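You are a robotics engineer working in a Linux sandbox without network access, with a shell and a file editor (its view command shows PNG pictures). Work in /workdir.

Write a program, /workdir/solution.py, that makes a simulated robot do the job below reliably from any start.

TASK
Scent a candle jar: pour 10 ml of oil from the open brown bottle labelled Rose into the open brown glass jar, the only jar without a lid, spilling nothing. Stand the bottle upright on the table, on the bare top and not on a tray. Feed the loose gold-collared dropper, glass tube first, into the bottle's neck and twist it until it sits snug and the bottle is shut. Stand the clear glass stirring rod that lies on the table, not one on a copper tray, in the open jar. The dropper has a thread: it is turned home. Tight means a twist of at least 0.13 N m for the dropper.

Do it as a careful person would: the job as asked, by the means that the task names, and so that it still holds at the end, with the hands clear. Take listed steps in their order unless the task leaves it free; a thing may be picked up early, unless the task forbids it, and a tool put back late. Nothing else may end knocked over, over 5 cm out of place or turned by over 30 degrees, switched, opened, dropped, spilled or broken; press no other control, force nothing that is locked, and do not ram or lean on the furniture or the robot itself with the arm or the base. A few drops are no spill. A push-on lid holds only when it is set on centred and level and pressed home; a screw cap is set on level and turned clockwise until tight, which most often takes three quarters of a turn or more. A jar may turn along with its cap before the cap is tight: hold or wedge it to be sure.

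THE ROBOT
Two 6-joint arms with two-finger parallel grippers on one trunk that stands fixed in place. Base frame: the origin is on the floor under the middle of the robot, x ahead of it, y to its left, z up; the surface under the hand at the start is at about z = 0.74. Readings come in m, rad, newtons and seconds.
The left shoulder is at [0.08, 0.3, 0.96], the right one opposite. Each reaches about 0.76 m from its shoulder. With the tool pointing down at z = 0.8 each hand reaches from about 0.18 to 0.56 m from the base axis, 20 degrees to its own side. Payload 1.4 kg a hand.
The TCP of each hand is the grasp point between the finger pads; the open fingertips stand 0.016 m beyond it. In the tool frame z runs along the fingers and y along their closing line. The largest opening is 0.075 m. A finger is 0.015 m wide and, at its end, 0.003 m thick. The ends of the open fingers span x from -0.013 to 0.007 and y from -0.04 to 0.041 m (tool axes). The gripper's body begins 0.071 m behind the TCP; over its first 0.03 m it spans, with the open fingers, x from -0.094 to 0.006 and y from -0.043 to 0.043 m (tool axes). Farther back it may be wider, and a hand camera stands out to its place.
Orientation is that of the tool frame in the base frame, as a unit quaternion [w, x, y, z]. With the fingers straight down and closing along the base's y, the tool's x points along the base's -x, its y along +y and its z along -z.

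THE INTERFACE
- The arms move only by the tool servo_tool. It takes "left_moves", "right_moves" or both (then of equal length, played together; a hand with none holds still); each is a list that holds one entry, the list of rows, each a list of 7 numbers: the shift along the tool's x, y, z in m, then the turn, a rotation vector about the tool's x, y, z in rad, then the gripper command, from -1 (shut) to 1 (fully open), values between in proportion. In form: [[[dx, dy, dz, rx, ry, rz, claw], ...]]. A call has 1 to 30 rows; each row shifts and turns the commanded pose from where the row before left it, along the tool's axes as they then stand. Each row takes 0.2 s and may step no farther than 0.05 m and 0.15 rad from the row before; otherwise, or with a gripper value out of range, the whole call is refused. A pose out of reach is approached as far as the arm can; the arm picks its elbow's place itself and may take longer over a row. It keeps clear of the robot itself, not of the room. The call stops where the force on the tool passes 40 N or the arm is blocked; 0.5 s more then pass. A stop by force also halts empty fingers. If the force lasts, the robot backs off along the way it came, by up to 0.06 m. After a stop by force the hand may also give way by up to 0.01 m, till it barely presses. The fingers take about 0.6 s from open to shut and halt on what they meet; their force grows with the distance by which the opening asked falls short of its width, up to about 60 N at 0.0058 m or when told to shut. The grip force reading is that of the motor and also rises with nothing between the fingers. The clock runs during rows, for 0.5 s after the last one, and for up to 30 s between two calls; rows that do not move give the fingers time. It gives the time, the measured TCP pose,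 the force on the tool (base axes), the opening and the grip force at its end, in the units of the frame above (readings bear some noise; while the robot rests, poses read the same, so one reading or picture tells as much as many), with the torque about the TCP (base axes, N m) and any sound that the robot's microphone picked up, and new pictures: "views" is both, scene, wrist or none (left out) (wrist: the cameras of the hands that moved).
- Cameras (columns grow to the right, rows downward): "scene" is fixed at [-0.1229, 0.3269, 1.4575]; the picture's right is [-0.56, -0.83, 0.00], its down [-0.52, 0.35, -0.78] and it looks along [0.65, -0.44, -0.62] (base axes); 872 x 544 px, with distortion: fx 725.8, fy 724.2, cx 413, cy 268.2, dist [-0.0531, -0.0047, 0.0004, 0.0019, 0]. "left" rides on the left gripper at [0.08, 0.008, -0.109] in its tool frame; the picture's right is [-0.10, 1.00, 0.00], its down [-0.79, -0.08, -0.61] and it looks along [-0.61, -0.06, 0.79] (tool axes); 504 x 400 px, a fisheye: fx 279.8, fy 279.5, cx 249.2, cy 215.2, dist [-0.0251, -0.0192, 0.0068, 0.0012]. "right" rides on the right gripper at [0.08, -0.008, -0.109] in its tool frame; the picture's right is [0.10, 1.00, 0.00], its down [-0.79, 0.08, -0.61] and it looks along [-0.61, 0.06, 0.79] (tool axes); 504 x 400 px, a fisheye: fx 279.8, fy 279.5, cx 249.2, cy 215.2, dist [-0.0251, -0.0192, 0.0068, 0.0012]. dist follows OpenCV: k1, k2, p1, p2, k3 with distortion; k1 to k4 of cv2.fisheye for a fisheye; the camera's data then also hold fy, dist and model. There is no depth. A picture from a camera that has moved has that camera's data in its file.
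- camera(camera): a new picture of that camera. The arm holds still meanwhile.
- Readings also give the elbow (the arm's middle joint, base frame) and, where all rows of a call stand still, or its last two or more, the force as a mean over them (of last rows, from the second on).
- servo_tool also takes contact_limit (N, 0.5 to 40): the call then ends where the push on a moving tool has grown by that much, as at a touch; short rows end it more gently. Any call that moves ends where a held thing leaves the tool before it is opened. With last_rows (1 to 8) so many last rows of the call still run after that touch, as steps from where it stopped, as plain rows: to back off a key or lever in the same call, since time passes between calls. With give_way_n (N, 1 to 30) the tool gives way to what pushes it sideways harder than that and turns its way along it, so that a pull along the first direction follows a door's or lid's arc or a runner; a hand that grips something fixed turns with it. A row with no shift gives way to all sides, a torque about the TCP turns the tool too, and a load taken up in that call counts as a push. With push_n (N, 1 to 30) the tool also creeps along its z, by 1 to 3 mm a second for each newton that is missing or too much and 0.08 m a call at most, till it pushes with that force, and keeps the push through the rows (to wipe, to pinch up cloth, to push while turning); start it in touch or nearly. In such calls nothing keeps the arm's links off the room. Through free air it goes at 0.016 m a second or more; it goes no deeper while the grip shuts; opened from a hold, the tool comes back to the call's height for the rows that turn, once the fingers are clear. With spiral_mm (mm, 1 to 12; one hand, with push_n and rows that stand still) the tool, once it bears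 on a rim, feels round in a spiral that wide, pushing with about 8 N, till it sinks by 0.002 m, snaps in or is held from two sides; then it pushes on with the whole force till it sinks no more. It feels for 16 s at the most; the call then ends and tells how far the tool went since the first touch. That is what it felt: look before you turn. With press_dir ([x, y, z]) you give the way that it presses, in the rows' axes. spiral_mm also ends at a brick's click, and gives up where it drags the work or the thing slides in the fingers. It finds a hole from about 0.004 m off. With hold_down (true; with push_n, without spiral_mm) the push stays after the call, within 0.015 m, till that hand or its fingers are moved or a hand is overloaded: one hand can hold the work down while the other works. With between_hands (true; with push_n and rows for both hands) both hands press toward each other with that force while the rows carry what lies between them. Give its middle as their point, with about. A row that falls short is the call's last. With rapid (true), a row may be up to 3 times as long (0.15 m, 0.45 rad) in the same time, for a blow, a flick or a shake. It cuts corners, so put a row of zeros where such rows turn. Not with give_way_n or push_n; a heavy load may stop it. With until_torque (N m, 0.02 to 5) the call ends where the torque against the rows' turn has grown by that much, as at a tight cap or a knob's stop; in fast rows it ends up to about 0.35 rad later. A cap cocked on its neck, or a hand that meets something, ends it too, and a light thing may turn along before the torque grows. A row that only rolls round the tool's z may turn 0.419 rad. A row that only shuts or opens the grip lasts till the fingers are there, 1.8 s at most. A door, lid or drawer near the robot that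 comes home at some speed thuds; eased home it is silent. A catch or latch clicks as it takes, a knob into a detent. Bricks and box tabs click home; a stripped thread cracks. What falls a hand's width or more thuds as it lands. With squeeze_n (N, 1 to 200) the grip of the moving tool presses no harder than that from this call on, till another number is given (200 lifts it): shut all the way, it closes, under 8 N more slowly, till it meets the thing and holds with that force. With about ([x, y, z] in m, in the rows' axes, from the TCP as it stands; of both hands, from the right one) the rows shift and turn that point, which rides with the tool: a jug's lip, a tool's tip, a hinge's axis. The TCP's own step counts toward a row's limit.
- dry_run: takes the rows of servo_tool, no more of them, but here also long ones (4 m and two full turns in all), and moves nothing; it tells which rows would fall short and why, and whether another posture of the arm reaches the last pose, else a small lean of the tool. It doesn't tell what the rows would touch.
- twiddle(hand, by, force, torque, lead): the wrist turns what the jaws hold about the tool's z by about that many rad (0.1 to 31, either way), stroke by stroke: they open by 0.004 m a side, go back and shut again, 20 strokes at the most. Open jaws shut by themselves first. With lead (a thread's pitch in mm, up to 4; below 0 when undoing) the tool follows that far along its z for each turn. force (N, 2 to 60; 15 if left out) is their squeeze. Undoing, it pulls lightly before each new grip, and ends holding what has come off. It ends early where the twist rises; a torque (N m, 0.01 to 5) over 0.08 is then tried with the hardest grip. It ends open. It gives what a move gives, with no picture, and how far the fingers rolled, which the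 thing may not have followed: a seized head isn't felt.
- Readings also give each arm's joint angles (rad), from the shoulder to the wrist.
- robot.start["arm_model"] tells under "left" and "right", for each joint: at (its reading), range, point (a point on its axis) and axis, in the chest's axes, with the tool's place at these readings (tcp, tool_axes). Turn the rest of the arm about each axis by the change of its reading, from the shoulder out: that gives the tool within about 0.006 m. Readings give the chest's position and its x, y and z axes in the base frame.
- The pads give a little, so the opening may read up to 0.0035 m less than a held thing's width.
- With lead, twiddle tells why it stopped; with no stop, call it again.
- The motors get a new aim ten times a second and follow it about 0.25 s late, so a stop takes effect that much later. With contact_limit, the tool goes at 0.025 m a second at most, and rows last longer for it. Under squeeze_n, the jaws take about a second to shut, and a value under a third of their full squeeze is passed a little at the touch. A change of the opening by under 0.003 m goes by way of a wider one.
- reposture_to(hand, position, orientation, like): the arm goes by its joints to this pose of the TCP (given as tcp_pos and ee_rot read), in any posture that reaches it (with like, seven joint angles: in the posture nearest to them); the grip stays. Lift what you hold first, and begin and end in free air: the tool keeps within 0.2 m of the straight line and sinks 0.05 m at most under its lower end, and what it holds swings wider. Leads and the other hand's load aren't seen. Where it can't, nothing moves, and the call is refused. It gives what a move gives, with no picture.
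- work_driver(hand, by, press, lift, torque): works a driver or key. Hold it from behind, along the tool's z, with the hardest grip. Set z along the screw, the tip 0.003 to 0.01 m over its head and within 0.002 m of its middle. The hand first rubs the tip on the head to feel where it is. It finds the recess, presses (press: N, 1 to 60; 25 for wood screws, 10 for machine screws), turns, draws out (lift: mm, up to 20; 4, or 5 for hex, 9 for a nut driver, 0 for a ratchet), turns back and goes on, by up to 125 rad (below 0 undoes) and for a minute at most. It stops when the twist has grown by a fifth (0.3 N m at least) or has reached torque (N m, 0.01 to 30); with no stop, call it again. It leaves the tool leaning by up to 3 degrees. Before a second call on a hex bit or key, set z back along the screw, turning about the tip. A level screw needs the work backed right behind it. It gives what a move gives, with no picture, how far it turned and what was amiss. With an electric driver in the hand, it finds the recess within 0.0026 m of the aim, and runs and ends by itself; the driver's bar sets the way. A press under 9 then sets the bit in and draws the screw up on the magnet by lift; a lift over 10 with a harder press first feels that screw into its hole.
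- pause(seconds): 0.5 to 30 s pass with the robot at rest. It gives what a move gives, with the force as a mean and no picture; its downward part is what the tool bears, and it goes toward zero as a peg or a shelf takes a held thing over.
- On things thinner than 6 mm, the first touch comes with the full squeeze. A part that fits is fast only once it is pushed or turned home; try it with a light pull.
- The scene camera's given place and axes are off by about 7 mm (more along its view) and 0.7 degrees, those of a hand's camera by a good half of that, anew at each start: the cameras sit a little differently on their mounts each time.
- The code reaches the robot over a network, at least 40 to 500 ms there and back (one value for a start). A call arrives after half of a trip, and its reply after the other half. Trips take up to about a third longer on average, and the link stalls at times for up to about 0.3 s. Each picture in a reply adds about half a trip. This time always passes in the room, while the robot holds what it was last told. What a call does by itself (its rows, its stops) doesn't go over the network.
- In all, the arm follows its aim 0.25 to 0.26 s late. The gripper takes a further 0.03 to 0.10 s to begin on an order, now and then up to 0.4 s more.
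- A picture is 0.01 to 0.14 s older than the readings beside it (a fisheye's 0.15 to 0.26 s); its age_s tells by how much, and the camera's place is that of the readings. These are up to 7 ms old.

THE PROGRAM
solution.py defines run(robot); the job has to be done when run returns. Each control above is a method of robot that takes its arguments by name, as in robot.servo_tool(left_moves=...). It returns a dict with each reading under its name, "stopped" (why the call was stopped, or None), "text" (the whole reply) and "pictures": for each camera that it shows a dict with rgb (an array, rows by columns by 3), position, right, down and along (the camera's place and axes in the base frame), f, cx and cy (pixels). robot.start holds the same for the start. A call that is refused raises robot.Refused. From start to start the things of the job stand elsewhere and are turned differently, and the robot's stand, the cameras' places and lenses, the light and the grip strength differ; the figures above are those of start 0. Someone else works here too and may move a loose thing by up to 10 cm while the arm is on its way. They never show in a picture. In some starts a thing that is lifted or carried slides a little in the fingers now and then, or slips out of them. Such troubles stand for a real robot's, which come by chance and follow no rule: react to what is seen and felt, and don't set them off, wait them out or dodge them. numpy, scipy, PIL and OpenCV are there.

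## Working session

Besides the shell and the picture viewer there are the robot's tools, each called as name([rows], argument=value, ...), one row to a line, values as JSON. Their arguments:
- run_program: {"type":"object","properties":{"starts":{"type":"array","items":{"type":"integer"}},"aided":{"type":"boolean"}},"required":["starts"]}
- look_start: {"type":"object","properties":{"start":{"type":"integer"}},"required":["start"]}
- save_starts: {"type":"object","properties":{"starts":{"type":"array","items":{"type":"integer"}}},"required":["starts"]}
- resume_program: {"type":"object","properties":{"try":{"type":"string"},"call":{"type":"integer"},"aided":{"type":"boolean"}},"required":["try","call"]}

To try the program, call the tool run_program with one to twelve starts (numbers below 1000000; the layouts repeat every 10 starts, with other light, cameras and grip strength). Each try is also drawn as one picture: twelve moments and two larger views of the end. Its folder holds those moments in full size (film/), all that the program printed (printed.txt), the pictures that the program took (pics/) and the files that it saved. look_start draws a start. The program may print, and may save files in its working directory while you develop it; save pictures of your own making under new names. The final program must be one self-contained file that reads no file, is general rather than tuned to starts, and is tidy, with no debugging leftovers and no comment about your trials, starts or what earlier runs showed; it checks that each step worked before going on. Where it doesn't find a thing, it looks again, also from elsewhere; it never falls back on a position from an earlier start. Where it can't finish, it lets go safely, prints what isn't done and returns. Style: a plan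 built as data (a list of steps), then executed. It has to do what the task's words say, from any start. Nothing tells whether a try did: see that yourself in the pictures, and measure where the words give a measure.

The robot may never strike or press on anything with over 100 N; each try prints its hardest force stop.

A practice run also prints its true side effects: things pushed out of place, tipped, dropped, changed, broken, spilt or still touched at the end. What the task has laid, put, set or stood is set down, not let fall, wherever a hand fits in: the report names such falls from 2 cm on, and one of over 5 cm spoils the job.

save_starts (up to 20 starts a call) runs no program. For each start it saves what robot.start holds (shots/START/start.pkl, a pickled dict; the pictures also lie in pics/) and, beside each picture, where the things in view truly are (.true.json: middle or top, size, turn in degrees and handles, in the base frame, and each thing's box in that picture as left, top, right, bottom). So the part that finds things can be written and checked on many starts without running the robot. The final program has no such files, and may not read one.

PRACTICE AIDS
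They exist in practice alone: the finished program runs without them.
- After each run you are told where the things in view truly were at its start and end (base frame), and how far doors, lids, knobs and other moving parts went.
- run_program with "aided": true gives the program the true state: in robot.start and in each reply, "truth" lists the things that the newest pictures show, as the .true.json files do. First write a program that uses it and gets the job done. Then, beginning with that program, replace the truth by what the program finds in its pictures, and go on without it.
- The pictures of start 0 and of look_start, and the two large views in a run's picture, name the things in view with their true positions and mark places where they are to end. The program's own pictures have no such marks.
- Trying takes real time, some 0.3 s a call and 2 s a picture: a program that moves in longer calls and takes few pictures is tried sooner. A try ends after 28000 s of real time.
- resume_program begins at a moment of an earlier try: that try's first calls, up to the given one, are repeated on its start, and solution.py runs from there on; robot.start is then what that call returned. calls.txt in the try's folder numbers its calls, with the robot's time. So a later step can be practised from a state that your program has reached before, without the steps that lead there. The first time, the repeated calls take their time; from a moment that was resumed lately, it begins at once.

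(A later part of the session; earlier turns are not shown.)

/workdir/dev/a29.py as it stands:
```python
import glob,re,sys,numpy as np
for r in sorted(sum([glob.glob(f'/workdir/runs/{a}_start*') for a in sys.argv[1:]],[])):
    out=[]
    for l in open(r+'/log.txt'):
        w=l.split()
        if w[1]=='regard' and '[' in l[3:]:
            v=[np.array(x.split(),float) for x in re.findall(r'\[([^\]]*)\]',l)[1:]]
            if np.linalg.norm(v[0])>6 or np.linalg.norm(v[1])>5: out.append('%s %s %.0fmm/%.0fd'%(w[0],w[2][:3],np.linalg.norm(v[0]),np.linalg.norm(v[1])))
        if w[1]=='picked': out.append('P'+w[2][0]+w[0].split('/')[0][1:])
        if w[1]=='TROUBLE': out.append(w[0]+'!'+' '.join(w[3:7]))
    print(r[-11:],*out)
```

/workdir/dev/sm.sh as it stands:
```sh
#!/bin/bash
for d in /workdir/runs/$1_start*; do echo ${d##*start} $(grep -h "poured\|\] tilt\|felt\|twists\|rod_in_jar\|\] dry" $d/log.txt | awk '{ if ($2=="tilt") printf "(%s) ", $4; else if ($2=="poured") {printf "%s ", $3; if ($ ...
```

run_program(starts=[21,25,26,27,28,29,30,32,33,34], aided=true)

```text
start 21: the program ran to its end; ended at 669 s after 359 calls; force stops 0; side effects: none; picture: runs/046_start21/film.png
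truly, at the start (base frame, m): dropper bottle middle [0.466, 0.192, 0.787], turned -90.0 degrees; candle jar middle [0.548, 0.195, 0.785], turned -50.0 degrees; white table top [0.53, 0.1, 0.74], turned -90.0 degrees; glass stirring rod middle [0.379, -0.063, 0.744], turned -123.0 degrees; scent wheel chart middle [0.475, -0.267, 0.74], its own corners [[0.413, -0.203, 0.74], [0.411, -0.329, 0.741], [0.537, -0.331, 0.74], [0.539, -0.205, 0.74]], 100% lying open; pen middle [0.545, -0.348, 0.744], turned -4.0 degrees; dropper middle [0.354, 0.16, 0.751], turned -90.0 degrees; pen middle [0.553, -0.384, 0.744], turned 1.0 degrees; copper tray middle [0.533, 0.195, 0.747], turned -89.0 degrees; scent wheel chart middle [0.468, 0.458, 0.74], its own corners [[0.531, 0.521, 0.74], [0.405, 0.521, 0.74], [0.405, 0.395, 0.74], [0.531, 0.395, 0.74]], 100% lying open; unit button middle [0.447, 0.106, 0.758], slid to -0.0 (shut 0.0, open 0.001); pen middle [0.561, -0.42, 0.744], turned 6.0 degrees; power button middle [0.437, 0.101, 0.758], slid to -0.0 (shut 0.0, open 0.001); wooden wick holder middle [0.529, 0.151, 0.743], turned 1.0 degrees; hold button middle [0.447, 0.096, 0.758], slid to -0.0 (shut 0.0, open 0.001); probe thermometer middle [0.532, 0.104, 0.749], turned 2.0 degrees
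truly, at the end (base frame, m): dropper bottle middle [0.372, 0.254, 0.785], turned -99.0 degrees; candle jar middle [0.548, 0.195, 0.785], turned -50.0 degrees; white table top [0.53, 0.1, 0.74], turned -90.0 degrees; glass stirring rod middle [0.567, 0.197, 0.807], turned -172.0 degrees; dropper middle [0.372, 0.254, 0.801], turned -177.0 degrees; scent wheel chart middle [0.468, 0.458, 0.74], its own corners [[0.531, 0.521, 0.74], [0.405, 0.521, 0.74], [0.405, 0.395, 0.74], [0.531, 0.395, 0.74]], 100% lying open; scent wheel chart middle [0.475, -0.267, 0.74], its own corners [[0.413, -0.203, 0.74], [0.411, -0.329, 0.741], [0.537, -0.331, 0.74], [0.539, -0.205, 0.74]], 100% lying open; pen middle [0.553, -0.384, 0.744], turned 1.0 degrees; pen middle [0.545, -0.348, 0.744], turned -4.0 degrees; pen middle [0.561, -0.42, 0.744], turned 6.0 degrees; fragrance sheet middle [0.51, 0.589, 0.74], its own corners [[0.617, 0.534, 0.74], [0.615, 0.648, 0.74], [0.403, 0.645, 0.74], [0.405, 0.531, 0.741]], 100% lying open; kitchen scale middle [0.56, -0.56, 0.749], turned -90.0 degrees; copper tray middle [0.533, 0.195, 0.747], turned -89.0 degrees; unit button middle [0.447, 0.106, 0.758], slid to -0.0 (shut 0.0, open 0.001); power button middle [0.437, 0.101, 0.758], slid to -0.0 (shut 0.0, open 0.001); hold button middle [0.447, 0.096, 0.758], slid to -0.0 (shut 0.0, open 0.001)
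truly, parts that move: unit button slides from 0 (shut) to 1 (open) mm: -0 at the start, -0 to -0 on the way, -0 at the end; power button slides from 0 (shut) to 1 (open) mm: -0 at the start, -0 to -0 on the way, -0 at the end; hold button slides from 0 (shut) to 1 (open) mm: -0 at the start, -0 to -0 on the way, -0 at the end
The job is done.

start 25: the program ran to its end; ended at 738 s after 343 calls; force stops 0; side effects: none; picture: runs/046_start25/film.png
truly, at the start (base frame, m): dropper bottle middle [0.467, 0.117, 0.787], turned 78.0 degrees; candle jar middle [0.548, 0.095, 0.785], turned -50.0 degrees; white table top [0.53, 0.0, 0.74], turned -90.0 degrees; glass stirring rod middle [0.307, -0.096, 0.744], turned 90.0 degrees; scent wheel chart middle [0.468, 0.358, 0.74], its own corners [[0.531, 0.421, 0.74], [0.405, 0.421, 0.74], [0.405, 0.295, 0.74], [0.531, 0.295, 0.74]], 100% lying open; scent wheel chart middle [0.475, -0.367, 0.74], its own corners [[0.413, -0.303, 0.74], [0.411, -0.429, 0.741], [0.537, -0.431, 0.74], [0.539, -0.305, 0.74]], 100% lying open; fragrance sheet middle [0.539, -0.231, 0.74], its own corners [[0.645, -0.287, 0.74], [0.644, -0.173, 0.74], [0.432, -0.175, 0.74], [0.433, -0.289, 0.74]], 100% lying open; pen middle [0.545, -0.448, 0.744], turned -4.0 degrees; fragrance sheet middle [0.51, 0.489, 0.74], its own corners [[0.617, 0.434, 0.74], [0.615, 0.548, 0.74], [0.403, 0.545, 0.74], [0.405, 0.431, 0.741]], 100% lying open; pen middle [0.553, -0.484, 0.744], turned 1.0 degrees; dropper middle [0.354, 0.06, 0.751], turned -90.0 degrees; copper tray middle [0.533, 0.095, 0.747], turned -89.0 degrees; instruction card middle [0.54, -0.09, 0.74], turned -91.0 degrees; pen middle [0.561, -0.52, 0.744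], turned 6.0 degrees; wooden wick holder middle [0.529, 0.051, 0.743], turned 1.0 degrees; ink pad middle [0.679, -0.387, 0.745], turned -90.0 degrees
truly, at the end (base frame, m): dropper bottle middle [0.397, 0.223, 0.785], turned 72.0 degrees; candle jar middle [0.548, 0.095, 0.785], turned -50.0 degrees; white table top [0.53, 0.0, 0.74], turned -90.0 degrees; glass stirring rod middle [0.563, 0.107, 0.807], turned 42.0 degrees; dropper middle [0.397, 0.223, 0.801], turned 177.0 degrees; scent wheel chart middle [0.475, -0.367, 0.74], its own corners [[0.413, -0.303, 0.74], [0.411, -0.429, 0.741], [0.537, -0.431, 0.74], [0.539, -0.305, 0.74]], 100% lying open; scent wheel chart middle [0.468, 0.358, 0.74], its own corners [[0.531, 0.421, 0.74], [0.405, 0.421, 0.74], [0.405, 0.295, 0.74], [0.531, 0.295, 0.74]], 100% lying open; fragrance sheet middle [0.51, 0.489, 0.74], its own corners [[0.617, 0.434, 0.74], [0.615, 0.548, 0.74], [0.403, 0.545, 0.74], [0.405, 0.431, 0.741]], 100% lying open; pen middle [0.545, -0.448, 0.744], turned -4.0 degrees; pen middle [0.553, -0.484, 0.744], turned 1.0 degrees; pen middle [0.561, -0.52, 0.744], turned 6.0 degrees; fragrance sheet middle [0.539, -0.231, 0.74], its own corners [[0.645, -0.287, 0.74], [0.644, -0.173, 0.74], [0.432, -0.175, 0.74], [0.433, -0.289, 0.74]], 100% lying open; instruction card middle [0.525, 0.625, 0.74], turned -88.0 degrees; kitchen scale tare button middle [0.474, -0.715, 0.759], slid to -0.0 (shut 0.0, open 0.002); kitchen scale middle [0.56, -0.66, 0.749], turned -90.0 degrees; ink pad middle [0.679, -0.387, 0.745], turned -90.0 degrees
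truly, parts that move: ink pad's lid turns from 0 (shut) to 180 (open) degrees: 180 at the start, 180 to 180 on the way, 180 at the end; unit button slides from 0 (shut) to 1 (open) mm: -0 at the start, -0 to -0 on the way, -0 at the end; hold button slides from 0 (shut) to 1 (open) mm: -0 at the start, -0 to -0 on the way, -0 at the end; power button slides from 0 (shut) to 1 (open) mm: -0 at the start, -0 to -0 on the way, -0 at the end; kitchen scale tare button slides from 0 (shut) to 2 (open) mm: -0 at the start, -0 to -0 on the way, -0 at the end
While trying to stand the rod in the jar: the rod is not where it was.
The job is done.

start 26: the program ran to its end; ended at 804 s after 377 calls; force stops 0; side effects: none; picture: runs/046_start26/film.png
truly, at the start (base frame, m): dropper bottle middle [0.465, 0.13, 0.787], turned -90.0 degrees; candle jar middle [0.548, 0.095, 0.785], turned -50.0 degrees; white table top [0.53, 0.0, 0.74], turned -90.0 degrees; glass stirring rod middle [0.271, -0.198, 0.744], turned 156.0 degrees; scent wheel chart middle [0.468, 0.358, 0.74], its own corners [[0.531, 0.421, 0.74], [0.405, 0.421, 0.74], [0.405, 0.295, 0.74], [0.531, 0.295, 0.74]], 100% lying open; scent wheel chart middle [0.475, -0.367, 0.74], its own corners [[0.413, -0.303, 0.74], [0.411, -0.429, 0.741], [0.537, -0.431, 0.74], [0.539, -0.305, 0.74]], 100% lying open; fragrance sheet middle [0.539, -0.231, 0.74], its own corners [[0.645, -0.287, 0.74], [0.644, -0.173, 0.74], [0.432, -0.175, 0.74], [0.433, -0.289, 0.74]], 100% lying open; pen middle [0.545, -0.448, 0.744], turned -4.0 degrees; fragrance sheet middle [0.51, 0.489, 0.74], its own corners [[0.617, 0.434, 0.74], [0.615, 0.548, 0.74], [0.403, 0.545, 0.74], [0.405, 0.431,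 0.741]], 100% lying open; pen middle [0.553, -0.484, 0.744], turned 1.0 degrees; dropper middle [0.354, 0.06, 0.751], turned -90.0 degrees; copper tray middle [0.533, 0.095, 0.747], turned -89.0 degrees; instruction card middle [0.54, -0.09, 0.74], turned -91.0 degrees; pen middle [0.561, -0.52, 0.744], turned 6.0 degrees; wooden wick holder middle [0.529, 0.051, 0.743], turned 1.0 degrees; round-headed scent strip middle [0.595, 0.078, 0.751], turned 43.0 degrees
truly, at the end (base frame, m): dropper bottle middle [0.363, 0.237, 0.785], turned -99.0 degrees; candle jar middle [0.548, 0.095, 0.785], turned -50.0 degrees; white table top [0.53, 0.0, 0.74], turned -90.0 degrees; glass stirring rod middle [0.564, 0.106, 0.807], turned -141.0 degrees; dropper middle [0.363, 0.237, 0.801], turned 135.0 degrees; scent wheel chart middle [0.468, 0.358, 0.74], its own corners [[0.531, 0.421, 0.74], [0.405, 0.421, 0.74], [0.405, 0.295, 0.74], [0.531, 0.295, 0.74]], 100% lying open; scent wheel chart middle [0.475, -0.367, 0.74], its own corners [[0.413, -0.303, 0.74], [0.411, -0.429, 0.741], [0.537, -0.431, 0.74], [0.539, -0.305, 0.74]], 100% lying open; fragrance sheet middle [0.51, 0.489, 0.74], its own corners [[0.617, 0.434, 0.74], [0.615, 0.548, 0.74], [0.403, 0.545, 0.74], [0.405, 0.431, 0.741]], 100% lying open; pen middle [0.545, -0.448, 0.744], turned -4.0 degrees; pen middle [0.553, -0.484, 0.744], turned 1.0 degrees; pen middle [0.561, -0.52, 0.744], turned 6.0 degrees; instruction card middle [0.525, 0.625, 0.74], turned -88.0 degrees; fragrance sheet middle [0.539, -0.231, 0.74], its own corners [[0.645, -0.287, 0.74], [0.644, -0.173, 0.74], [0.432, -0.175, 0.74], [0.433, -0.289, 0.74]], 100% lying open; kitchen scale tare button middle [0.474, -0.715, 0.759],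 slid to -0.0 (shut 0.0, open 0.002); probe thermometer middle [0.521, 0.736, 0.749], turned -1.0 degrees; kitchen scale middle [0.56, -0.66, 0.749], turned -90.0 degrees
truly, parts that move: ink pad's lid turns from 0 (shut) to 180 (open) degrees: 180 at the start, 180 to 180 on the way, 180 at the end; unit button slides from 0 (shut) to 1 (open) mm: -0 at the start, -0 to -0 on the way, -0 at the end; hold button slides from 0 (shut) to 1 (open) mm: -0 at the start, -0 to -0 on the way, -0 at the end; power button slides from 0 (shut) to 1 (open) mm: -0 at the start, -0 to -0 on the way, -0 at the end; kitchen scale tare button slides from 0 (shut) to 2 (open) mm: -0 at the start, -0 to -0 on the way, -0 at the end
While trying to pour 10 ml of oil into the jar: the bottle has slid in the fingers.
The job is done.

start 27: the program ran to its end; ended at 624 s after 343 calls; force stops 0; side effects: none; picture: runs/046_start27/film.png
truly, at the start (base frame, m): dropper bottle middle [0.466, 0.103, 0.787], turned -71.0 degrees; candle jar middle [0.548, 0.095, 0.785], turned -50.0 degrees; white table top [0.53, 0.0, 0.74], turned -90.0 degrees; glass stirring rod middle [0.354, -0.055, 0.744], turned -58.0 degrees; scent wheel chart middle [0.468, 0.358, 0.74], its own corners [[0.531, 0.421, 0.74], [0.405, 0.421, 0.74], [0.405, 0.295, 0.74], [0.531, 0.295, 0.74]], 100% lying open; scent wheel chart middle [0.475, -0.367, 0.74], its own corners [[0.413, -0.303, 0.74], [0.411, -0.429, 0.741], [0.537, -0.431, 0.74], [0.539, -0.305, 0.74]], 100% lying open; fragrance sheet middle [0.539, -0.231, 0.74], its own corners [[0.645, -0.287, 0.74], [0.644, -0.173, 0.74], [0.432, -0.175, 0.74], [0.433, -0.289, 0.74]], 100% lying open; pen middle [0.545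, -0.448, 0.744], turned -4.0 degrees; fragrance sheet middle [0.51, 0.489, 0.74], its own corners [[0.617, 0.434, 0.74], [0.615, 0.548, 0.74], [0.403, 0.545, 0.74], [0.405, 0.431, 0.741]], 100% lying open; pen middle [0.553, -0.484, 0.744], turned 1.0 degrees; dropper middle [0.354, 0.06, 0.751], turned -90.0 degrees; copper tray middle [0.533, 0.095, 0.747], turned -89.0 degrees; instruction card middle [0.54, -0.09, 0.74], turned -91.0 degrees; pen middle [0.561, -0.52, 0.744], turned 6.0 degrees; wooden wick holder middle [0.529, 0.051, 0.743], turned 1.0 degrees; round-headed scent strip middle [0.595, 0.078, 0.751], turned 43.0 degrees
truly, at the end (base frame, m): dropper bottle middle [0.364, 0.236, 0.785], turned -75.0 degrees; candle jar middle [0.549, 0.096, 0.785], turned -50.0 degrees; white table top [0.53, 0.0, 0.74], turned -90.0 degrees; glass stirring rod middle [0.565, 0.109, 0.808], turned -140.0 degrees; dropper middle [0.364, 0.236, 0.801], turned 137.0 degrees; scent wheel chart middle [0.468, 0.358, 0.74], its own corners [[0.531, 0.421, 0.74], [0.405, 0.421, 0.74], [0.405, 0.295, 0.74], [0.531, 0.295, 0.74]], 100% lying open; scent wheel chart middle [0.475, -0.367, 0.74], its own corners [[0.413, -0.303, 0.74], [0.411, -0.429, 0.741], [0.537, -0.431, 0.74], [0.539, -0.305, 0.74]], 100% lying open; fragrance sheet middle [0.51, 0.489, 0.74], its own corners [[0.617, 0.434, 0.74], [0.615, 0.548, 0.74], [0.403, 0.545, 0.74], [0.405, 0.431, 0.741]], 100% lying open; pen middle [0.545, -0.448, 0.744], turned -4.0 degrees; pen middle [0.553, -0.484, 0.744], turned 1.0 degrees; pen middle [0.561, -0.52, 0.744], turned 6.0 degrees; instruction card middle [0.525, 0.625, 0.74], turned -88.0 degrees; fragrance sheet middle [0.539, -0.231, 0.74], its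 own corners [[0.645, -0.287, 0.74], [0.644, -0.173, 0.74], [0.432, -0.175, 0.74], [0.433, -0.289, 0.74]], 100% lying open; kitchen scale tare button middle [0.474, -0.715, 0.759], slid to -0.0 (shut 0.0, open 0.002); kitchen scale middle [0.56, -0.66, 0.749], turned -90.0 degrees; probe thermometer middle [0.521, 0.736, 0.749], turned -1.0 degrees
truly, parts that move: ink pad's lid turns from 0 (shut) to 180 (open) degrees: 180 at the start, 180 to 180 on the way, 180 at the end; unit button slides from 0 (shut) to 1 (open) mm: -0 at the start, -0 to -0 on the way, -0 at the end; hold button slides from 0 (shut) to 1 (open) mm: -0 at the start, -0 to -0 on the way, -0 at the end; power button slides from 0 (shut) to 1 (open) mm: -0 at the start, -0 to -0 on the way, -0 at the end; kitchen scale tare button slides from 0 (shut) to 2 (open) mm: -0 at the start, -0 to -0 on the way, -0 at the end
The job is done.

start 28: the program ran to its end; ended at 651 s after 330 calls; force stops 0; side effects: none; picture: runs/046_start28/film.png
truly, at the start (base frame, m): dropper bottle middle [0.47, 0.07, 0.787], turned -20.0 degrees; candle jar middle [0.548, 0.045, 0.785], turned -50.0 degrees; white table top [0.53, -0.05, 0.74], turned -90.0 degrees; glass stirring rod middle [0.321, -0.087, 0.744], turned -99.0 degrees; scent wheel chart middle [0.468, 0.308, 0.74], its own corners [[0.531, 0.371, 0.74], [0.405, 0.371, 0.74], [0.405, 0.245, 0.74], [0.531, 0.245, 0.74]], 100% lying open; scent wheel chart middle [0.475, -0.417, 0.74], its own corners [[0.413, -0.353, 0.74], [0.411, -0.479, 0.741], [0.537, -0.481, 0.74], [0.539, -0.355, 0.74]], 100% lying open; fragrance sheet middle [0.539, -0.281, 0.74], its own corners [[0.645, -0.337, 0.74], [0.644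, -0.223, 0.74], [0.432, -0.225, 0.74], [0.433, -0.339, 0.74]], 100% lying open; fragrance sheet middle [0.51, 0.439, 0.74], its own corners [[0.617, 0.384, 0.74], [0.615, 0.498, 0.74], [0.403, 0.495, 0.74], [0.405, 0.381, 0.741]], 100% lying open; instruction card middle [0.54, -0.14, 0.74], turned -91.0 degrees; pen middle [0.545, -0.498, 0.744], turned -4.0 degrees; hold button middle [0.447, -0.054, 0.758], slid to -0.0 (shut 0.0, open 0.001); power button middle [0.437, -0.049, 0.758], slid to -0.0 (shut 0.0, open 0.001); unit button middle [0.447, -0.044, 0.758], slid to -0.0 (shut 0.0, open 0.001); probe thermometer middle [0.532, -0.046, 0.749], turned 2.0 degrees; pen middle [0.553, -0.534, 0.744], turned 1.0 degrees; copper tray middle [0.533, 0.045, 0.747], turned -89.0 degrees
truly, at the end (base frame, m): dropper bottle middle [0.395, 0.177, 0.785], turned -1.0 degrees; candle jar middle [0.548, 0.047, 0.785], turned -48.0 degrees; white table top [0.53, -0.05, 0.74], turned -90.0 degrees; glass stirring rod middle [0.564, 0.059, 0.807], turned -144.0 degrees; scent wheel chart middle [0.475, -0.417, 0.74], its own corners [[0.413, -0.353, 0.74], [0.411, -0.479, 0.741], [0.537, -0.481, 0.74], [0.539, -0.355, 0.74]], 100% lying open; scent wheel chart middle [0.468, 0.308, 0.74], its own corners [[0.531, 0.371, 0.74], [0.405, 0.371, 0.74], [0.405, 0.245, 0.74], [0.531, 0.245, 0.74]], 100% lying open; fragrance sheet middle [0.51, 0.439, 0.74], its own corners [[0.617, 0.384, 0.74], [0.615, 0.498, 0.74], [0.403, 0.495, 0.74], [0.405, 0.381, 0.741]], 100% lying open; dropper middle [0.395, 0.177, 0.801], turned 180.0 degrees; pen middle [0.545, -0.498, 0.744], turned -4.0 degrees; instruction card middle [0.525, 0.575, 0.74], turned -88.0 degrees; pen middle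 [0.553, -0.534, 0.744], turned 1.0 degrees; fragrance sheet middle [0.539, -0.281, 0.74], its own corners [[0.645, -0.337, 0.74], [0.644, -0.223, 0.74], [0.432, -0.225, 0.74], [0.433, -0.339, 0.74]], 100% lying open; pen middle [0.561, -0.57, 0.744], turned 6.0 degrees; instruction card middle [0.54, -0.14, 0.74], turned -91.0 degrees; ink pad middle [0.679, -0.437, 0.745], turned -90.0 degrees; hold button middle [0.447, -0.054, 0.758], slid to -0.0 (shut 0.0, open 0.001)
truly, parts that move: hold button slides from 0 (shut) to 1 (open) mm: -0 at the start, -0 to -0 on the way, -0 at the end; power button slides from 0 (shut) to 1 (open) mm: -0 at the start, -0 to -0 on the way, -0 at the end; unit button slides from 0 (shut) to 1 (open) mm: -0 at the start, -0 to -0 on the way, -0 at the end
The job is done.

start 29: the program ran to its end; ended at 623 s after 333 calls; force stops 0; side effects: none; picture: runs/046_start29/film.png
truly, at the start (base frame, m): dropper bottle middle [0.465, 0.13, 0.787], turned -90.0 degrees; candle jar middle [0.548, 0.095, 0.785], turned -50.0 degrees; white table top [0.53, 0.0, 0.74], turned -90.0 degrees; glass stirring rod middle [0.328, -0.023, 0.744], turned 149.0 degrees; scent wheel chart middle [0.468, 0.358, 0.74], its own corners [[0.531, 0.421, 0.74], [0.405, 0.421, 0.74], [0.405, 0.295, 0.74], [0.531, 0.295, 0.74]], 100% lying open; scent wheel chart middle [0.475, -0.367, 0.74], its own corners [[0.413, -0.303, 0.74], [0.411, -0.429, 0.741], [0.537, -0.431, 0.74], [0.539, -0.305, 0.74]], 100% lying open; fragrance sheet middle [0.539, -0.231, 0.74], its own corners [[0.645, -0.287, 0.74], [0.644, -0.173, 0.74], [0.432, -0.175, 0.74], [0.433, -0.289, 0.74]], 100% lying open; pen middle [0.545, -0.448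, 0.744], turned -4.0 degrees; fragrance sheet middle [0.51, 0.489, 0.74], its own corners [[0.617, 0.434, 0.74], [0.615, 0.548, 0.74], [0.403, 0.545, 0.74], [0.405, 0.431, 0.741]], 100% lying open; pen middle [0.553, -0.484, 0.744], turned 1.0 degrees; dropper middle [0.354, 0.06, 0.751], turned -90.0 degrees; copper tray middle [0.533, 0.095, 0.747], turned -89.0 degrees; instruction card middle [0.54, -0.09, 0.74], turned -91.0 degrees; pen middle [0.561, -0.52, 0.744], turned 6.0 degrees; wooden wick holder middle [0.529, 0.051, 0.743], turned 1.0 degrees; unit button middle [0.447, 0.006, 0.758], slid to -0.0 (shut 0.0, open 0.001)
truly, at the end (base frame, m): dropper bottle middle [0.372, 0.235, 0.785], turned -99.0 degrees; candle jar middle [0.549, 0.095, 0.785], turned -50.0 degrees; white table top [0.53, 0.0, 0.74], turned -90.0 degrees; glass stirring rod middle [0.564, 0.108, 0.808], turned -137.0 degrees; dropper middle [0.372, 0.235, 0.801], turned 140.0 degrees; scent wheel chart middle [0.468, 0.358, 0.74], its own corners [[0.531, 0.421, 0.74], [0.405, 0.421, 0.74], [0.405, 0.295, 0.74], [0.531, 0.295, 0.74]], 100% lying open; scent wheel chart middle [0.475, -0.367, 0.74], its own corners [[0.413, -0.303, 0.74], [0.411, -0.429, 0.741], [0.537, -0.431, 0.74], [0.539, -0.305, 0.74]], 100% lying open; fragrance sheet middle [0.51, 0.489, 0.74], its own corners [[0.617, 0.434, 0.74], [0.615, 0.548, 0.74], [0.403, 0.545, 0.74], [0.405, 0.431, 0.741]], 100% lying open; pen middle [0.545, -0.448, 0.744], turned -4.0 degrees; pen middle [0.553, -0.484, 0.744], turned 1.0 degrees; pen middle [0.561, -0.52, 0.744], turned 6.0 degrees; instruction card middle [0.525, 0.625, 0.74], turned -88.0 degrees; fragrance sheet middle [0.539, -0.231, 0.74], its own corners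 [[0.645, -0.287, 0.74], [0.644, -0.173, 0.74], [0.432, -0.175, 0.74], [0.433, -0.289, 0.74]], 100% lying open; kitchen scale tare button middle [0.474, -0.715, 0.759], slid to -0.0 (shut 0.0, open 0.002); kitchen scale middle [0.56, -0.66, 0.749], turned -90.0 degrees; ink pad middle [0.679, -0.387, 0.745], turned -90.0 degrees
truly, parts that move: unit button slides from 0 (shut) to 1 (open) mm: -0 at the start, -0 to -0 on the way, -0 at the end; ink pad's lid turns from 0 (shut) to 180 (open) degrees: 180 at the start, 180 to 180 on the way, 180 at the end; hold button slides from 0 (shut) to 1 (open) mm: -0 at the start, -0 to -0 on the way, -0 at the end; power button slides from 0 (shut) to 1 (open) mm: -0 at the start, -0 to -0 on the way, -0 at the end; kitchen scale tare button slides from 0 (shut) to 2 (open) mm: -0 at the start, -0 to -0 on the way, -0 at the end
The job is done.

start 30: the program ran to its end; ended at 740 s after 395 calls; force stops 0; side effects: none; picture: runs/046_start30/film.png
truly, at the start (base frame, m): dropper bottle middle [0.465, 0.13, 0.787], turned -90.0 degrees; candle jar middle [0.548, 0.095, 0.785], turned -50.0 degrees; white table top [0.53, 0.0, 0.74], turned -90.0 degrees; glass stirring rod middle [0.32, -0.029, 0.744], turned -119.0 degrees; scent wheel chart middle [0.468, 0.358, 0.74], its own corners [[0.531, 0.421, 0.74], [0.405, 0.421, 0.74], [0.405, 0.295, 0.74], [0.531, 0.295, 0.74]], 100% lying open; scent wheel chart middle [0.475, -0.367, 0.74], its own corners [[0.413, -0.303, 0.74], [0.411, -0.429, 0.741], [0.537, -0.431, 0.74], [0.539, -0.305, 0.74]], 100% lying open; fragrance sheet middle [0.539, -0.231, 0.74], its own corners [[0.645, -0.287, 0.74], [0.644, -0.173, 0.74], [0.432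, -0.175, 0.74], [0.433, -0.289, 0.74]], 100% lying open; pen middle [0.545, -0.448, 0.744], turned -4.0 degrees; fragrance sheet middle [0.51, 0.489, 0.74], its own corners [[0.617, 0.434, 0.74], [0.615, 0.548, 0.74], [0.403, 0.545, 0.74], [0.405, 0.431, 0.741]], 100% lying open; pen middle [0.553, -0.484, 0.744], turned 1.0 degrees; dropper middle [0.354, 0.06, 0.751], turned -90.0 degrees; copper tray middle [0.533, 0.095, 0.747], turned -89.0 degrees; instruction card middle [0.54, -0.09, 0.74], turned -91.0 degrees; pen middle [0.561, -0.52, 0.744], turned 6.0 degrees; wooden wick holder middle [0.529, 0.051, 0.743], turned 1.0 degrees; unit button middle [0.447, 0.006, 0.758], slid to -0.0 (shut 0.0, open 0.001)
truly, at the end (base frame, m): dropper bottle middle [0.382, 0.231, 0.785], turned -99.0 degrees; candle jar middle [0.533, 0.096, 0.785], turned -51.0 degrees; white table top [0.53, 0.0, 0.74], turned -90.0 degrees; glass stirring rod middle [0.578, 0.088, 0.81], turned -1.0 degrees; dropper middle [0.382, 0.231, 0.801], turned 137.0 degrees; scent wheel chart middle [0.468, 0.358, 0.74], its own corners [[0.531, 0.421, 0.74], [0.405, 0.421, 0.74], [0.405, 0.295, 0.74], [0.531, 0.295, 0.74]], 100% lying open; scent wheel chart middle [0.475, -0.367, 0.74], its own corners [[0.413, -0.303, 0.74], [0.411, -0.429, 0.741], [0.537, -0.431, 0.74], [0.539, -0.305, 0.74]], 100% lying open; fragrance sheet middle [0.51, 0.489, 0.74], its own corners [[0.617, 0.434, 0.74], [0.615, 0.548, 0.74], [0.403, 0.545, 0.74], [0.405, 0.431, 0.741]], 100% lying open; pen middle [0.545, -0.448, 0.744], turned -4.0 degrees; pen middle [0.553, -0.484, 0.744], turned 1.0 degrees; pen middle [0.561, -0.52, 0.744], turned 6.0 degrees; fragrance sheet middle [0.539, -0.231, 0.74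], its own corners [[0.645, -0.287, 0.74], [0.644, -0.173, 0.74], [0.432, -0.175, 0.74], [0.433, -0.289, 0.74]], 100% lying open; instruction card middle [0.525, 0.625, 0.74], turned -88.0 degrees; kitchen scale middle [0.56, -0.66, 0.749], turned -90.0 degrees; probe thermometer middle [0.521, 0.736, 0.749], turned -1.0 degrees; ink pad middle [0.679, -0.387, 0.745], turned -90.0 degrees
truly, parts that move: unit button slides from 0 (shut) to 1 (open) mm: -0 at the start, -0 to -0 on the way, -0 at the end; ink pad's lid turns from 0 (shut) to 180 (open) degrees: 180 at the start, 180 to 180 on the way, 180 at the end; hold button slides from 0 (shut) to 1 (open) mm: -0 at the start, -0 to -0 on the way, -0 at the end; power button slides from 0 (shut) to 1 (open) mm: -0 at the start, -0 to -0 on the way, -0 at the end
While trying to pour 10 ml of oil into the jar: the bottle has slid in the fingers.
The job is done.

start 32: the program ran to its end; ended at 729 s after 379 calls; force stops 0; side effects: none; picture: runs/046_start32/film.png
truly, at the start (base frame, m): dropper bottle middle [0.515, 0.23, 0.787], turned -90.0 degrees; candle jar middle [0.598, 0.195, 0.785], turned -50.0 degrees; white table top [0.58, 0.1, 0.74], turned -90.0 degrees; glass stirring rod middle [0.372, -0.031, 0.744], turned -111.0 degrees; dropper middle [0.404, 0.16, 0.751], turned -90.0 degrees; scent wheel chart middle [0.525, -0.267, 0.74], its own corners [[0.463, -0.203, 0.74], [0.461, -0.329, 0.741], [0.587, -0.331, 0.74], [0.589, -0.205, 0.74]], 100% lying open; pen middle [0.595, -0.348, 0.744], turned -4.0 degrees; scent wheel chart middle [0.518, 0.458, 0.74], its own corners [[0.581, 0.521, 0.74], [0.455, 0.521, 0.74], [0.455, 0.395, 0.74], [0.581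, 0.395, 0.74]], 100% lying open; copper tray middle [0.583, 0.195, 0.747], turned -89.0 degrees; hold button middle [0.497, 0.096, 0.758], slid to -0.0 (shut 0.0, open 0.001); pen middle [0.603, -0.384, 0.744], turned 1.0 degrees; probe thermometer middle [0.582, 0.104, 0.749], turned 2.0 degrees; wooden wick holder middle [0.579, 0.151, 0.743], turned 1.0 degrees; pen middle [0.611, -0.42, 0.744], turned 6.0 degrees; fragrance sheet middle [0.589, -0.131, 0.74], its own corners [[0.695, -0.187, 0.74], [0.694, -0.073, 0.74], [0.482, -0.075, 0.74], [0.483, -0.189, 0.74]], 100% lying open; round-headed scent strip middle [0.645, 0.178, 0.751], turned 43.0 degrees
truly, at the end (base frame, m): dropper bottle middle [0.324, 0.254, 0.785], turned -99.0 degrees; candle jar middle [0.598, 0.195, 0.785], turned -50.0 degrees; white table top [0.58, 0.1, 0.74], turned -90.0 degrees; glass stirring rod middle [0.617, 0.192, 0.808], turned 169.0 degrees; dropper middle [0.324, 0.254, 0.801], turned 146.0 degrees; scent wheel chart middle [0.518, 0.458, 0.74], its own corners [[0.581, 0.521, 0.74], [0.455, 0.521, 0.74], [0.455, 0.395, 0.74], [0.581, 0.395, 0.74]], 100% lying open; scent wheel chart middle [0.525, -0.267, 0.74], its own corners [[0.463, -0.203, 0.74], [0.461, -0.329, 0.741], [0.587, -0.331, 0.74], [0.589, -0.205, 0.74]], 100% lying open; kitchen scale tare button middle [0.524, -0.615, 0.759], slid to -0.0 (shut 0.0, open 0.002); pen middle [0.595, -0.348, 0.744], turned -4.0 degrees; pen middle [0.603, -0.384, 0.744], turned 1.0 degrees; pen middle [0.611, -0.42, 0.744], turned 6.0 degrees; fragrance sheet middle [0.56, 0.589, 0.74], its own corners [[0.667, 0.534, 0.74], [0.665, 0.648, 0.74], [0.453, 0.645, 0.74], [0.455, 0.531, 0.741]], 100% lying open; kitchen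 scale middle [0.61, -0.56, 0.749], turned -90.0 degrees; copper tray middle [0.583, 0.195, 0.747], turned -89.0 degrees; power button middle [0.487, 0.101, 0.758], slid to -0.0 (shut 0.0, open 0.001); unit button middle [0.497, 0.106, 0.758], slid to -0.0 (shut 0.0, open 0.001)
truly, parts that move: hold button slides from 0 (shut) to 1 (open) mm: -0 at the start, -0 to -0 on the way, -0 at the end; unit button slides from 0 (shut) to 1 (open) mm: -0 at the start, -0 to -0 on the way, -0 at the end; power button slides from 0 (shut) to 1 (open) mm: -0 at the start, -0 to -0 on the way, -0 at the end; kitchen scale tare button slides from 0 (shut) to 2 (open) mm: -0 at the start, -0 to -0 on the way, -0 at the end
While trying to pour 10 ml of oil into the jar: the bottle has slid in the fingers.
The job is done.

start 33: the program ran to its end; ended at 734 s after 366 calls; force stops 0; side effects: none; picture: runs/046_start33/film.png
truly, at the start (base frame, m): dropper bottle middle [0.518, 0.032, 0.787], turned -64.0 degrees; candle jar middle [0.598, 0.045, 0.785], turned -50.0 degrees; white table top [0.58, -0.05, 0.74], turned -90.0 degrees; glass stirring rod middle [0.402, -0.117, 0.744], turned 79.0 degrees; scent wheel chart middle [0.518, 0.308, 0.74], its own corners [[0.581, 0.371, 0.74], [0.455, 0.371, 0.74], [0.455, 0.245, 0.74], [0.581, 0.245, 0.74]], 100% lying open; scent wheel chart middle [0.525, -0.417, 0.74], its own corners [[0.463, -0.353, 0.74], [0.461, -0.479, 0.741], [0.587, -0.481, 0.74], [0.589, -0.355, 0.74]], 100% lying open; fragrance sheet middle [0.589, -0.281, 0.74], its own corners [[0.695, -0.337, 0.74], [0.694, -0.223, 0.74], [0.482, -0.225, 0.74], [0.483, -0.339, 0.74]], 100% lying open; fragrance sheet middle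 [0.56, 0.439, 0.74], its own corners [[0.667, 0.384, 0.74], [0.665, 0.498, 0.74], [0.453, 0.495, 0.74], [0.455, 0.381, 0.741]], 100% lying open; instruction card middle [0.59, -0.14, 0.74], turned -91.0 degrees; hold button middle [0.497, -0.054, 0.758], slid to -0.0 (shut 0.0, open 0.001); power button middle [0.487, -0.049, 0.758], slid to -0.0 (shut 0.0, open 0.001); pen middle [0.595, -0.498, 0.744], turned -4.0 degrees; unit button middle [0.497, -0.044, 0.758], slid to -0.0 (shut 0.0, open 0.001); probe thermometer middle [0.582, -0.046, 0.749], turned 2.0 degrees; dropper middle [0.404, 0.01, 0.751], turned -90.0 degrees; pen middle [0.603, -0.534, 0.744], turned 1.0 degrees
truly, at the end (base frame, m): dropper bottle middle [0.365, 0.185, 0.785], turned -93.0 degrees; candle jar middle [0.599, 0.046, 0.785], turned -50.0 degrees; white table top [0.58, -0.05, 0.74], turned -90.0 degrees; glass stirring rod middle [0.617, 0.059, 0.809], turned 39.0 degrees; dropper middle [0.365, 0.185, 0.801], turned 137.0 degrees; scent wheel chart middle [0.525, -0.417, 0.74], its own corners [[0.463, -0.353, 0.74], [0.461, -0.479, 0.741], [0.587, -0.481, 0.74], [0.589, -0.355, 0.74]], 100% lying open; scent wheel chart middle [0.518, 0.308, 0.74], its own corners [[0.581, 0.371, 0.74], [0.455, 0.371, 0.74], [0.455, 0.245, 0.74], [0.581, 0.245, 0.74]], 100% lying open; fragrance sheet middle [0.56, 0.439, 0.74], its own corners [[0.667, 0.384, 0.74], [0.665, 0.498, 0.74], [0.453, 0.495, 0.74], [0.455, 0.381, 0.741]], 100% lying open; pen middle [0.595, -0.498, 0.744], turned -4.0 degrees; instruction card middle [0.575, 0.575, 0.74], turned -88.0 degrees; pen middle [0.603, -0.534, 0.744], turned 1.0 degrees; fragrance sheet middle [0.589, -0.281, 0.74], its own corners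 [[0.695, -0.337, 0.74], [0.694, -0.223, 0.74], [0.482, -0.225, 0.74], [0.483, -0.339, 0.74]], 100% lying open; pen middle [0.611, -0.57, 0.744], turned 6.0 degrees; kitchen scale tare button middle [0.524, -0.765, 0.759], slid to -0.0 (shut 0.0, open 0.002)
truly, parts that move: hold button slides from 0 (shut) to 1 (open) mm: -0 at the start, -0 to -0 on the way, -0 at the end; power button slides from 0 (shut) to 1 (open) mm: -0 at the start, -0 to -0 on the way, -0 at the end; unit button slides from 0 (shut) to 1 (open) mm: -0 at the start, -0 to -0 on the way, -0 at the end; kitchen scale tare button slides from 0 (shut) to 2 (open) mm: -0 at the start, -0 to -0 on the way, -0 at the end
The job is done.

start 34: the program ran to its end; ended at 789 s after 413 calls; force stops 0; side effects: none; picture: runs/046_start34/film.png
truly, at the start (base frame, m): dropper bottle middle [0.465, 0.13, 0.787], turned -90.0 degrees; candle jar middle [0.548, 0.095, 0.785], turned -50.0 degrees; white table top [0.53, 0.0, 0.74], turned -90.0 degrees; glass stirring rod middle [0.374, -0.172, 0.744], turned -115.0 degrees; scent wheel chart middle [0.468, 0.358, 0.74], its own corners [[0.531, 0.421, 0.74], [0.405, 0.421, 0.74], [0.405, 0.295, 0.74], [0.531, 0.295, 0.74]], 100% lying open; scent wheel chart middle [0.475, -0.367, 0.74], its own corners [[0.413, -0.303, 0.74], [0.411, -0.429, 0.741], [0.537, -0.431, 0.74], [0.539, -0.305, 0.74]], 100% lying open; fragrance sheet middle [0.539, -0.231, 0.74], its own corners [[0.645, -0.287, 0.74], [0.644, -0.173, 0.74], [0.432, -0.175, 0.74], [0.433, -0.289, 0.74]], 100% lying open; pen middle [0.545, -0.448, 0.744], turned -4.0 degrees; fragrance sheet middle [0.51, 0.489, 0.74], its own corners [[0.617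, 0.434, 0.74], [0.615, 0.548, 0.74], [0.403, 0.545, 0.74], [0.405, 0.431, 0.741]], 100% lying open; pen middle [0.553, -0.484, 0.744], turned 1.0 degrees; dropper middle [0.354, 0.06, 0.751], turned -90.0 degrees; copper tray middle [0.533, 0.095, 0.747], turned -89.0 degrees; instruction card middle [0.54, -0.09, 0.74], turned -91.0 degrees; pen middle [0.561, -0.52, 0.744], turned 6.0 degrees; wooden wick holder middle [0.529, 0.051, 0.743], turned 1.0 degrees; hold button middle [0.447, -0.004, 0.758], slid to -0.0 (shut 0.0, open 0.001)
truly, at the end (base frame, m): dropper bottle middle [0.393, 0.217, 0.785], turned -109.0 degrees; candle jar middle [0.548, 0.095, 0.785], turned -50.0 degrees; white table top [0.53, 0.0, 0.74], turned -90.0 degrees; glass stirring rod middle [0.563, 0.107, 0.807], turned -140.0 degrees; dropper middle [0.393, 0.217, 0.801], turned 174.0 degrees; scent wheel chart middle [0.468, 0.358, 0.74], its own corners [[0.531, 0.421, 0.74], [0.405, 0.421, 0.74], [0.405, 0.295, 0.74], [0.531, 0.295, 0.74]], 100% lying open; scent wheel chart middle [0.475, -0.367, 0.74], its own corners [[0.413, -0.303, 0.74], [0.411, -0.429, 0.741], [0.537, -0.431, 0.74], [0.539, -0.305, 0.74]], 100% lying open; fragrance sheet middle [0.51, 0.489, 0.74], its own corners [[0.617, 0.434, 0.74], [0.615, 0.548, 0.74], [0.403, 0.545, 0.74], [0.405, 0.431, 0.741]], 100% lying open; pen middle [0.545, -0.448, 0.744], turned -4.0 degrees; pen middle [0.553, -0.484, 0.744], turned 1.0 degrees; pen middle [0.561, -0.52, 0.744], turned 6.0 degrees; fragrance sheet middle [0.539, -0.231, 0.74], its own corners [[0.645, -0.287, 0.74], [0.644, -0.173, 0.74], [0.432, -0.175, 0.74], [0.433, -0.289, 0.74]], 100% lying open; instruction card middle [0.525, 0.625, 0.74],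 turned -88.0 degrees; kitchen scale tare button middle [0.474, -0.715, 0.759], slid to -0.0 (shut 0.0, open 0.002); kitchen scale middle [0.56, -0.66, 0.749], turned -90.0 degrees; probe thermometer middle [0.521, 0.736, 0.749], turned -1.0 degrees
truly, parts that move: hold button slides from 0 (shut) to 1 (open) mm: -0 at the start, -0 to -0 on the way, -0 at the end; ink pad's lid turns from 0 (shut) to 180 (open) degrees: 180 at the start, 180 to 180 on the way, 180 at the end; unit button slides from 0 (shut) to 1 (open) mm: -0 at the start, -0 to -0 on the way, -0 at the end; power button slides from 0 (shut) to 1 (open) mm: -0 at the start, -0 to -0 on the way, -0 at the end; kitchen scale tare button slides from 0 (shut) to 2 (open) mm: -0 at the start, -0 to -0 on the way, -0 at the end
While trying to pour 10 ml of oil into the jar: the bottle has slid in the fingers.
The job is done.
```

```bash
cd /workdir/dev; ./sm.sh 046 | sed 's/ d[0-9]*\/[0-9.]*//g'; python3 a29.py 046; sed -n '/CHECKPOINT leave_bottle/,$p' ../runs/046_start30/log.txt | cut -c1-220; grep "locate jar\|confirm jar" ../runs/046_start30/log.txt | cut -c1-100
```

```text
21 0 of 21 (93.22) 4.308 (95.58) 8.256 (95.86) 9.573 (96.07) 10.41 felt 0.08654 tw 0.345] 417.6 rod_in_jar 0.04708
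25 0 of 21 (93.22) 5.265 (95.01) 8.376 (95.34) 9.692 felt 0.08747 tw 0.475] 374.4 rod_in_jar 0.04077
26 0 of 21.12 (93.15) 4.667 (95.3) 7.778 (95.91) 9.453 (96.05) 10.29 felt 0.08644 tw ] 374.4 rod_in_jar 0.04183
27 0 of 21.24 (93.09) 4.906 (95.08) 8.137 (95.51) 9.573 (95.7) 10.65 felt 0.08738 tw ] 403.2 rod_in_jar 0.03957
28 0 of 21 (93.22) 4.786 (95.29) 7.778 (95.92) 8.735 (96.4) 10.17 felt 0.08714 tw 0.415] 374.4 rod_in_jar 0.04074
29 0 of 21.24 (93.09) 4.547 (95.3) 8.137 (95.68) 9.333 (95.87) 10.17 felt 0.08769 tw 0.435] 403.2 rod_in_jar 0.041
30 0 of 21 (93.22) 3.949 (95.8) 8.017 (96.18) 8.376 (96.9) 9.094 (97.27) 9.692 felt 0.08783 tw 0.355] 374.4 rod_in_jar 0.04045
32 0 of 20.88 (93.28) 4.547 (95.51) 8.137 (95.89) 9.214 (94.81) 9.692 felt 0.08809 tw 0.425] 417.6 rod_in_jar 0.04808
33 0 of 21 (93.22) 4.667 (95.37) 7.897 (95.91) 9.453 (96.07) 10.29 felt 0.08514 tw 0.445] 403.2 rod_in_jar 0.04074
34 0 of 21 (93.22) 4.188 (95.66) 7.538 (96.35) 9.214 (96.55) 9.214 (94.73) 9.333 (95.06) 9.453 (95.36) 9.812 felt 0.08667 tw 0.375] 417.6 rod_in_jar 0.0421
046_start21 Pb64 Pd148 Pd179 [186/25] dro 1mm/9d Pr325
046_start25 Pb64 Pd137 Pd165 [282/32]!rod is not where Pr315 [322/42] rod 7mm/3d
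046_start26 Pb62 [65/4] bot 13mm/3d [79/6]!bottle has slid in Pb106 Pd191 Pd218 Pr346
046_start27 Pb62 Pd142 Pd169 Pr313
046_start28 Pb61 Pd145 Pd173 [180/25] dro 3mm/6d Pr301
046_start29 Pb62 Pd145 Pd171 [178/25] dro 6mm/8d Pr300 [307/37] rod 12mm/3d
046_start30 Pb64 [140/17]!bottle has slid in Pb167 Pd208 Pd235 Pr362 [370/49] rod 18mm/3d
046_start32 Pb62 [117/13]!bottle has slid in Pb141 Pd187 Pd216 Pr350 [357/47] rod 10mm/3d
046_start33 Pb62 Pd145 Pd175 Pr308 Pr337 [344/41] rod 16mm/6d
046_start34 Pb64 [128/15]!bottle has slid in Pb153 Pd223 Pd251 Pr381 [388/53] rod 6mm/1d
[345/43] CHECKPOINT leave_bottle
[345/43] choose reach the jar with the rod 0.85 (0.6911 0)
[345/43] choose reach the jar with the rod 0.85 (-0.389 0)
[352/45]   guess rod [ 0.312 -0.023  0.744] 0.6384
[352/45] locate rod [[ 0.485  0.875  0.001] [ 0.317 -0.024  0.745]] 0.9483
[352/45] choose grasp the rod 1 (left 1 0.2094)
[356/46] confirm rod [ 0.485 -1.301  0.235] 0.6971
[361/47] confirm rod [0.43  0.269 0.201] 0.4479
[362/47] picked rod 0.007 [40.9  0.5 19.4] [ 0.554 -0.777 -1.026]
[363/47] choose reach the jar with the rod 0.4057 (-0.03996 0)
[370/49] confirm jar [-1.8  0.3  0.2] 0.8321
[370/49] regard rod 0.4444 [18.   2.   2.5] [-0.2 -1.   2.5]
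[373/49] rod [-0.807 -0.007  0.191]
[375/49] rod [-0.94  -1.199  0.36 ]
[380/49] rod [-0.3 -0.4 -3.3]
[383/49] rod [ 0.22  -0.721  0.044]
[394/51]   guess jar [0.528 0.102 0.741] 0.6061
[394/51]   guess jar [0.518 0.107 0.741] 0.5291
[394/51] locate jar [[ 0.    -0.     1.   ] [ 0.529  0.103  0.742]] 0.9138
[394/51] rod_in_jar 0.04045 {'name': 'glass stirring rod', 'centre': [0.578, 0.088, 0.81], 'size': [0.124, 0.008, 0.008], 'yaw': -1.0, 'tilt': 116, 'foot_top_z': [0.752, 0.867]}
[394/51] CHECKPOINT stand_rod
[395/51] CHECKPOINT clear_hands
[47/-1] locate jar [[-0.    -0.     1.   ] [ 0.544  0.102  0.741]] 0.8101
[53/1] locate jar [[ 0.    -0.     1.   ] [ 0.544  0.102  0.742]] 0.694
[73/5] confirm jar [ 0.428 -0.03  -0.445] 0.8056
[83/7] confirm jar [ 0.479 -0.846 -0.012] 0.8175
[93/9] confirm jar [-0.233  0.298 -0.415] 0.8551
[103/11] confirm jar [ 0.062 -0.513 -0.091] 0.8582
[113/13] confirm jar [-0.169 -0.359  0.158] 0.8601
[149/19] locate jar [[-0.    -0.     1.   ] [ 0.544  0.102  0.742]] 0.8637
[156/21] locate jar [[-0.    -0.     1.   ] [ 0.544  0.101  0.742]] 0.8249
[176/25] confirm jar [ 1.238 -0.156 -0.502] 0.8392
[370/49] confirm jar [-1.8  0.3  0.2] 0.8321
[394/51] locate jar [[ 0.    -0.     1.   ] [ 0.529  0.103  0.742]] 0.9138
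```

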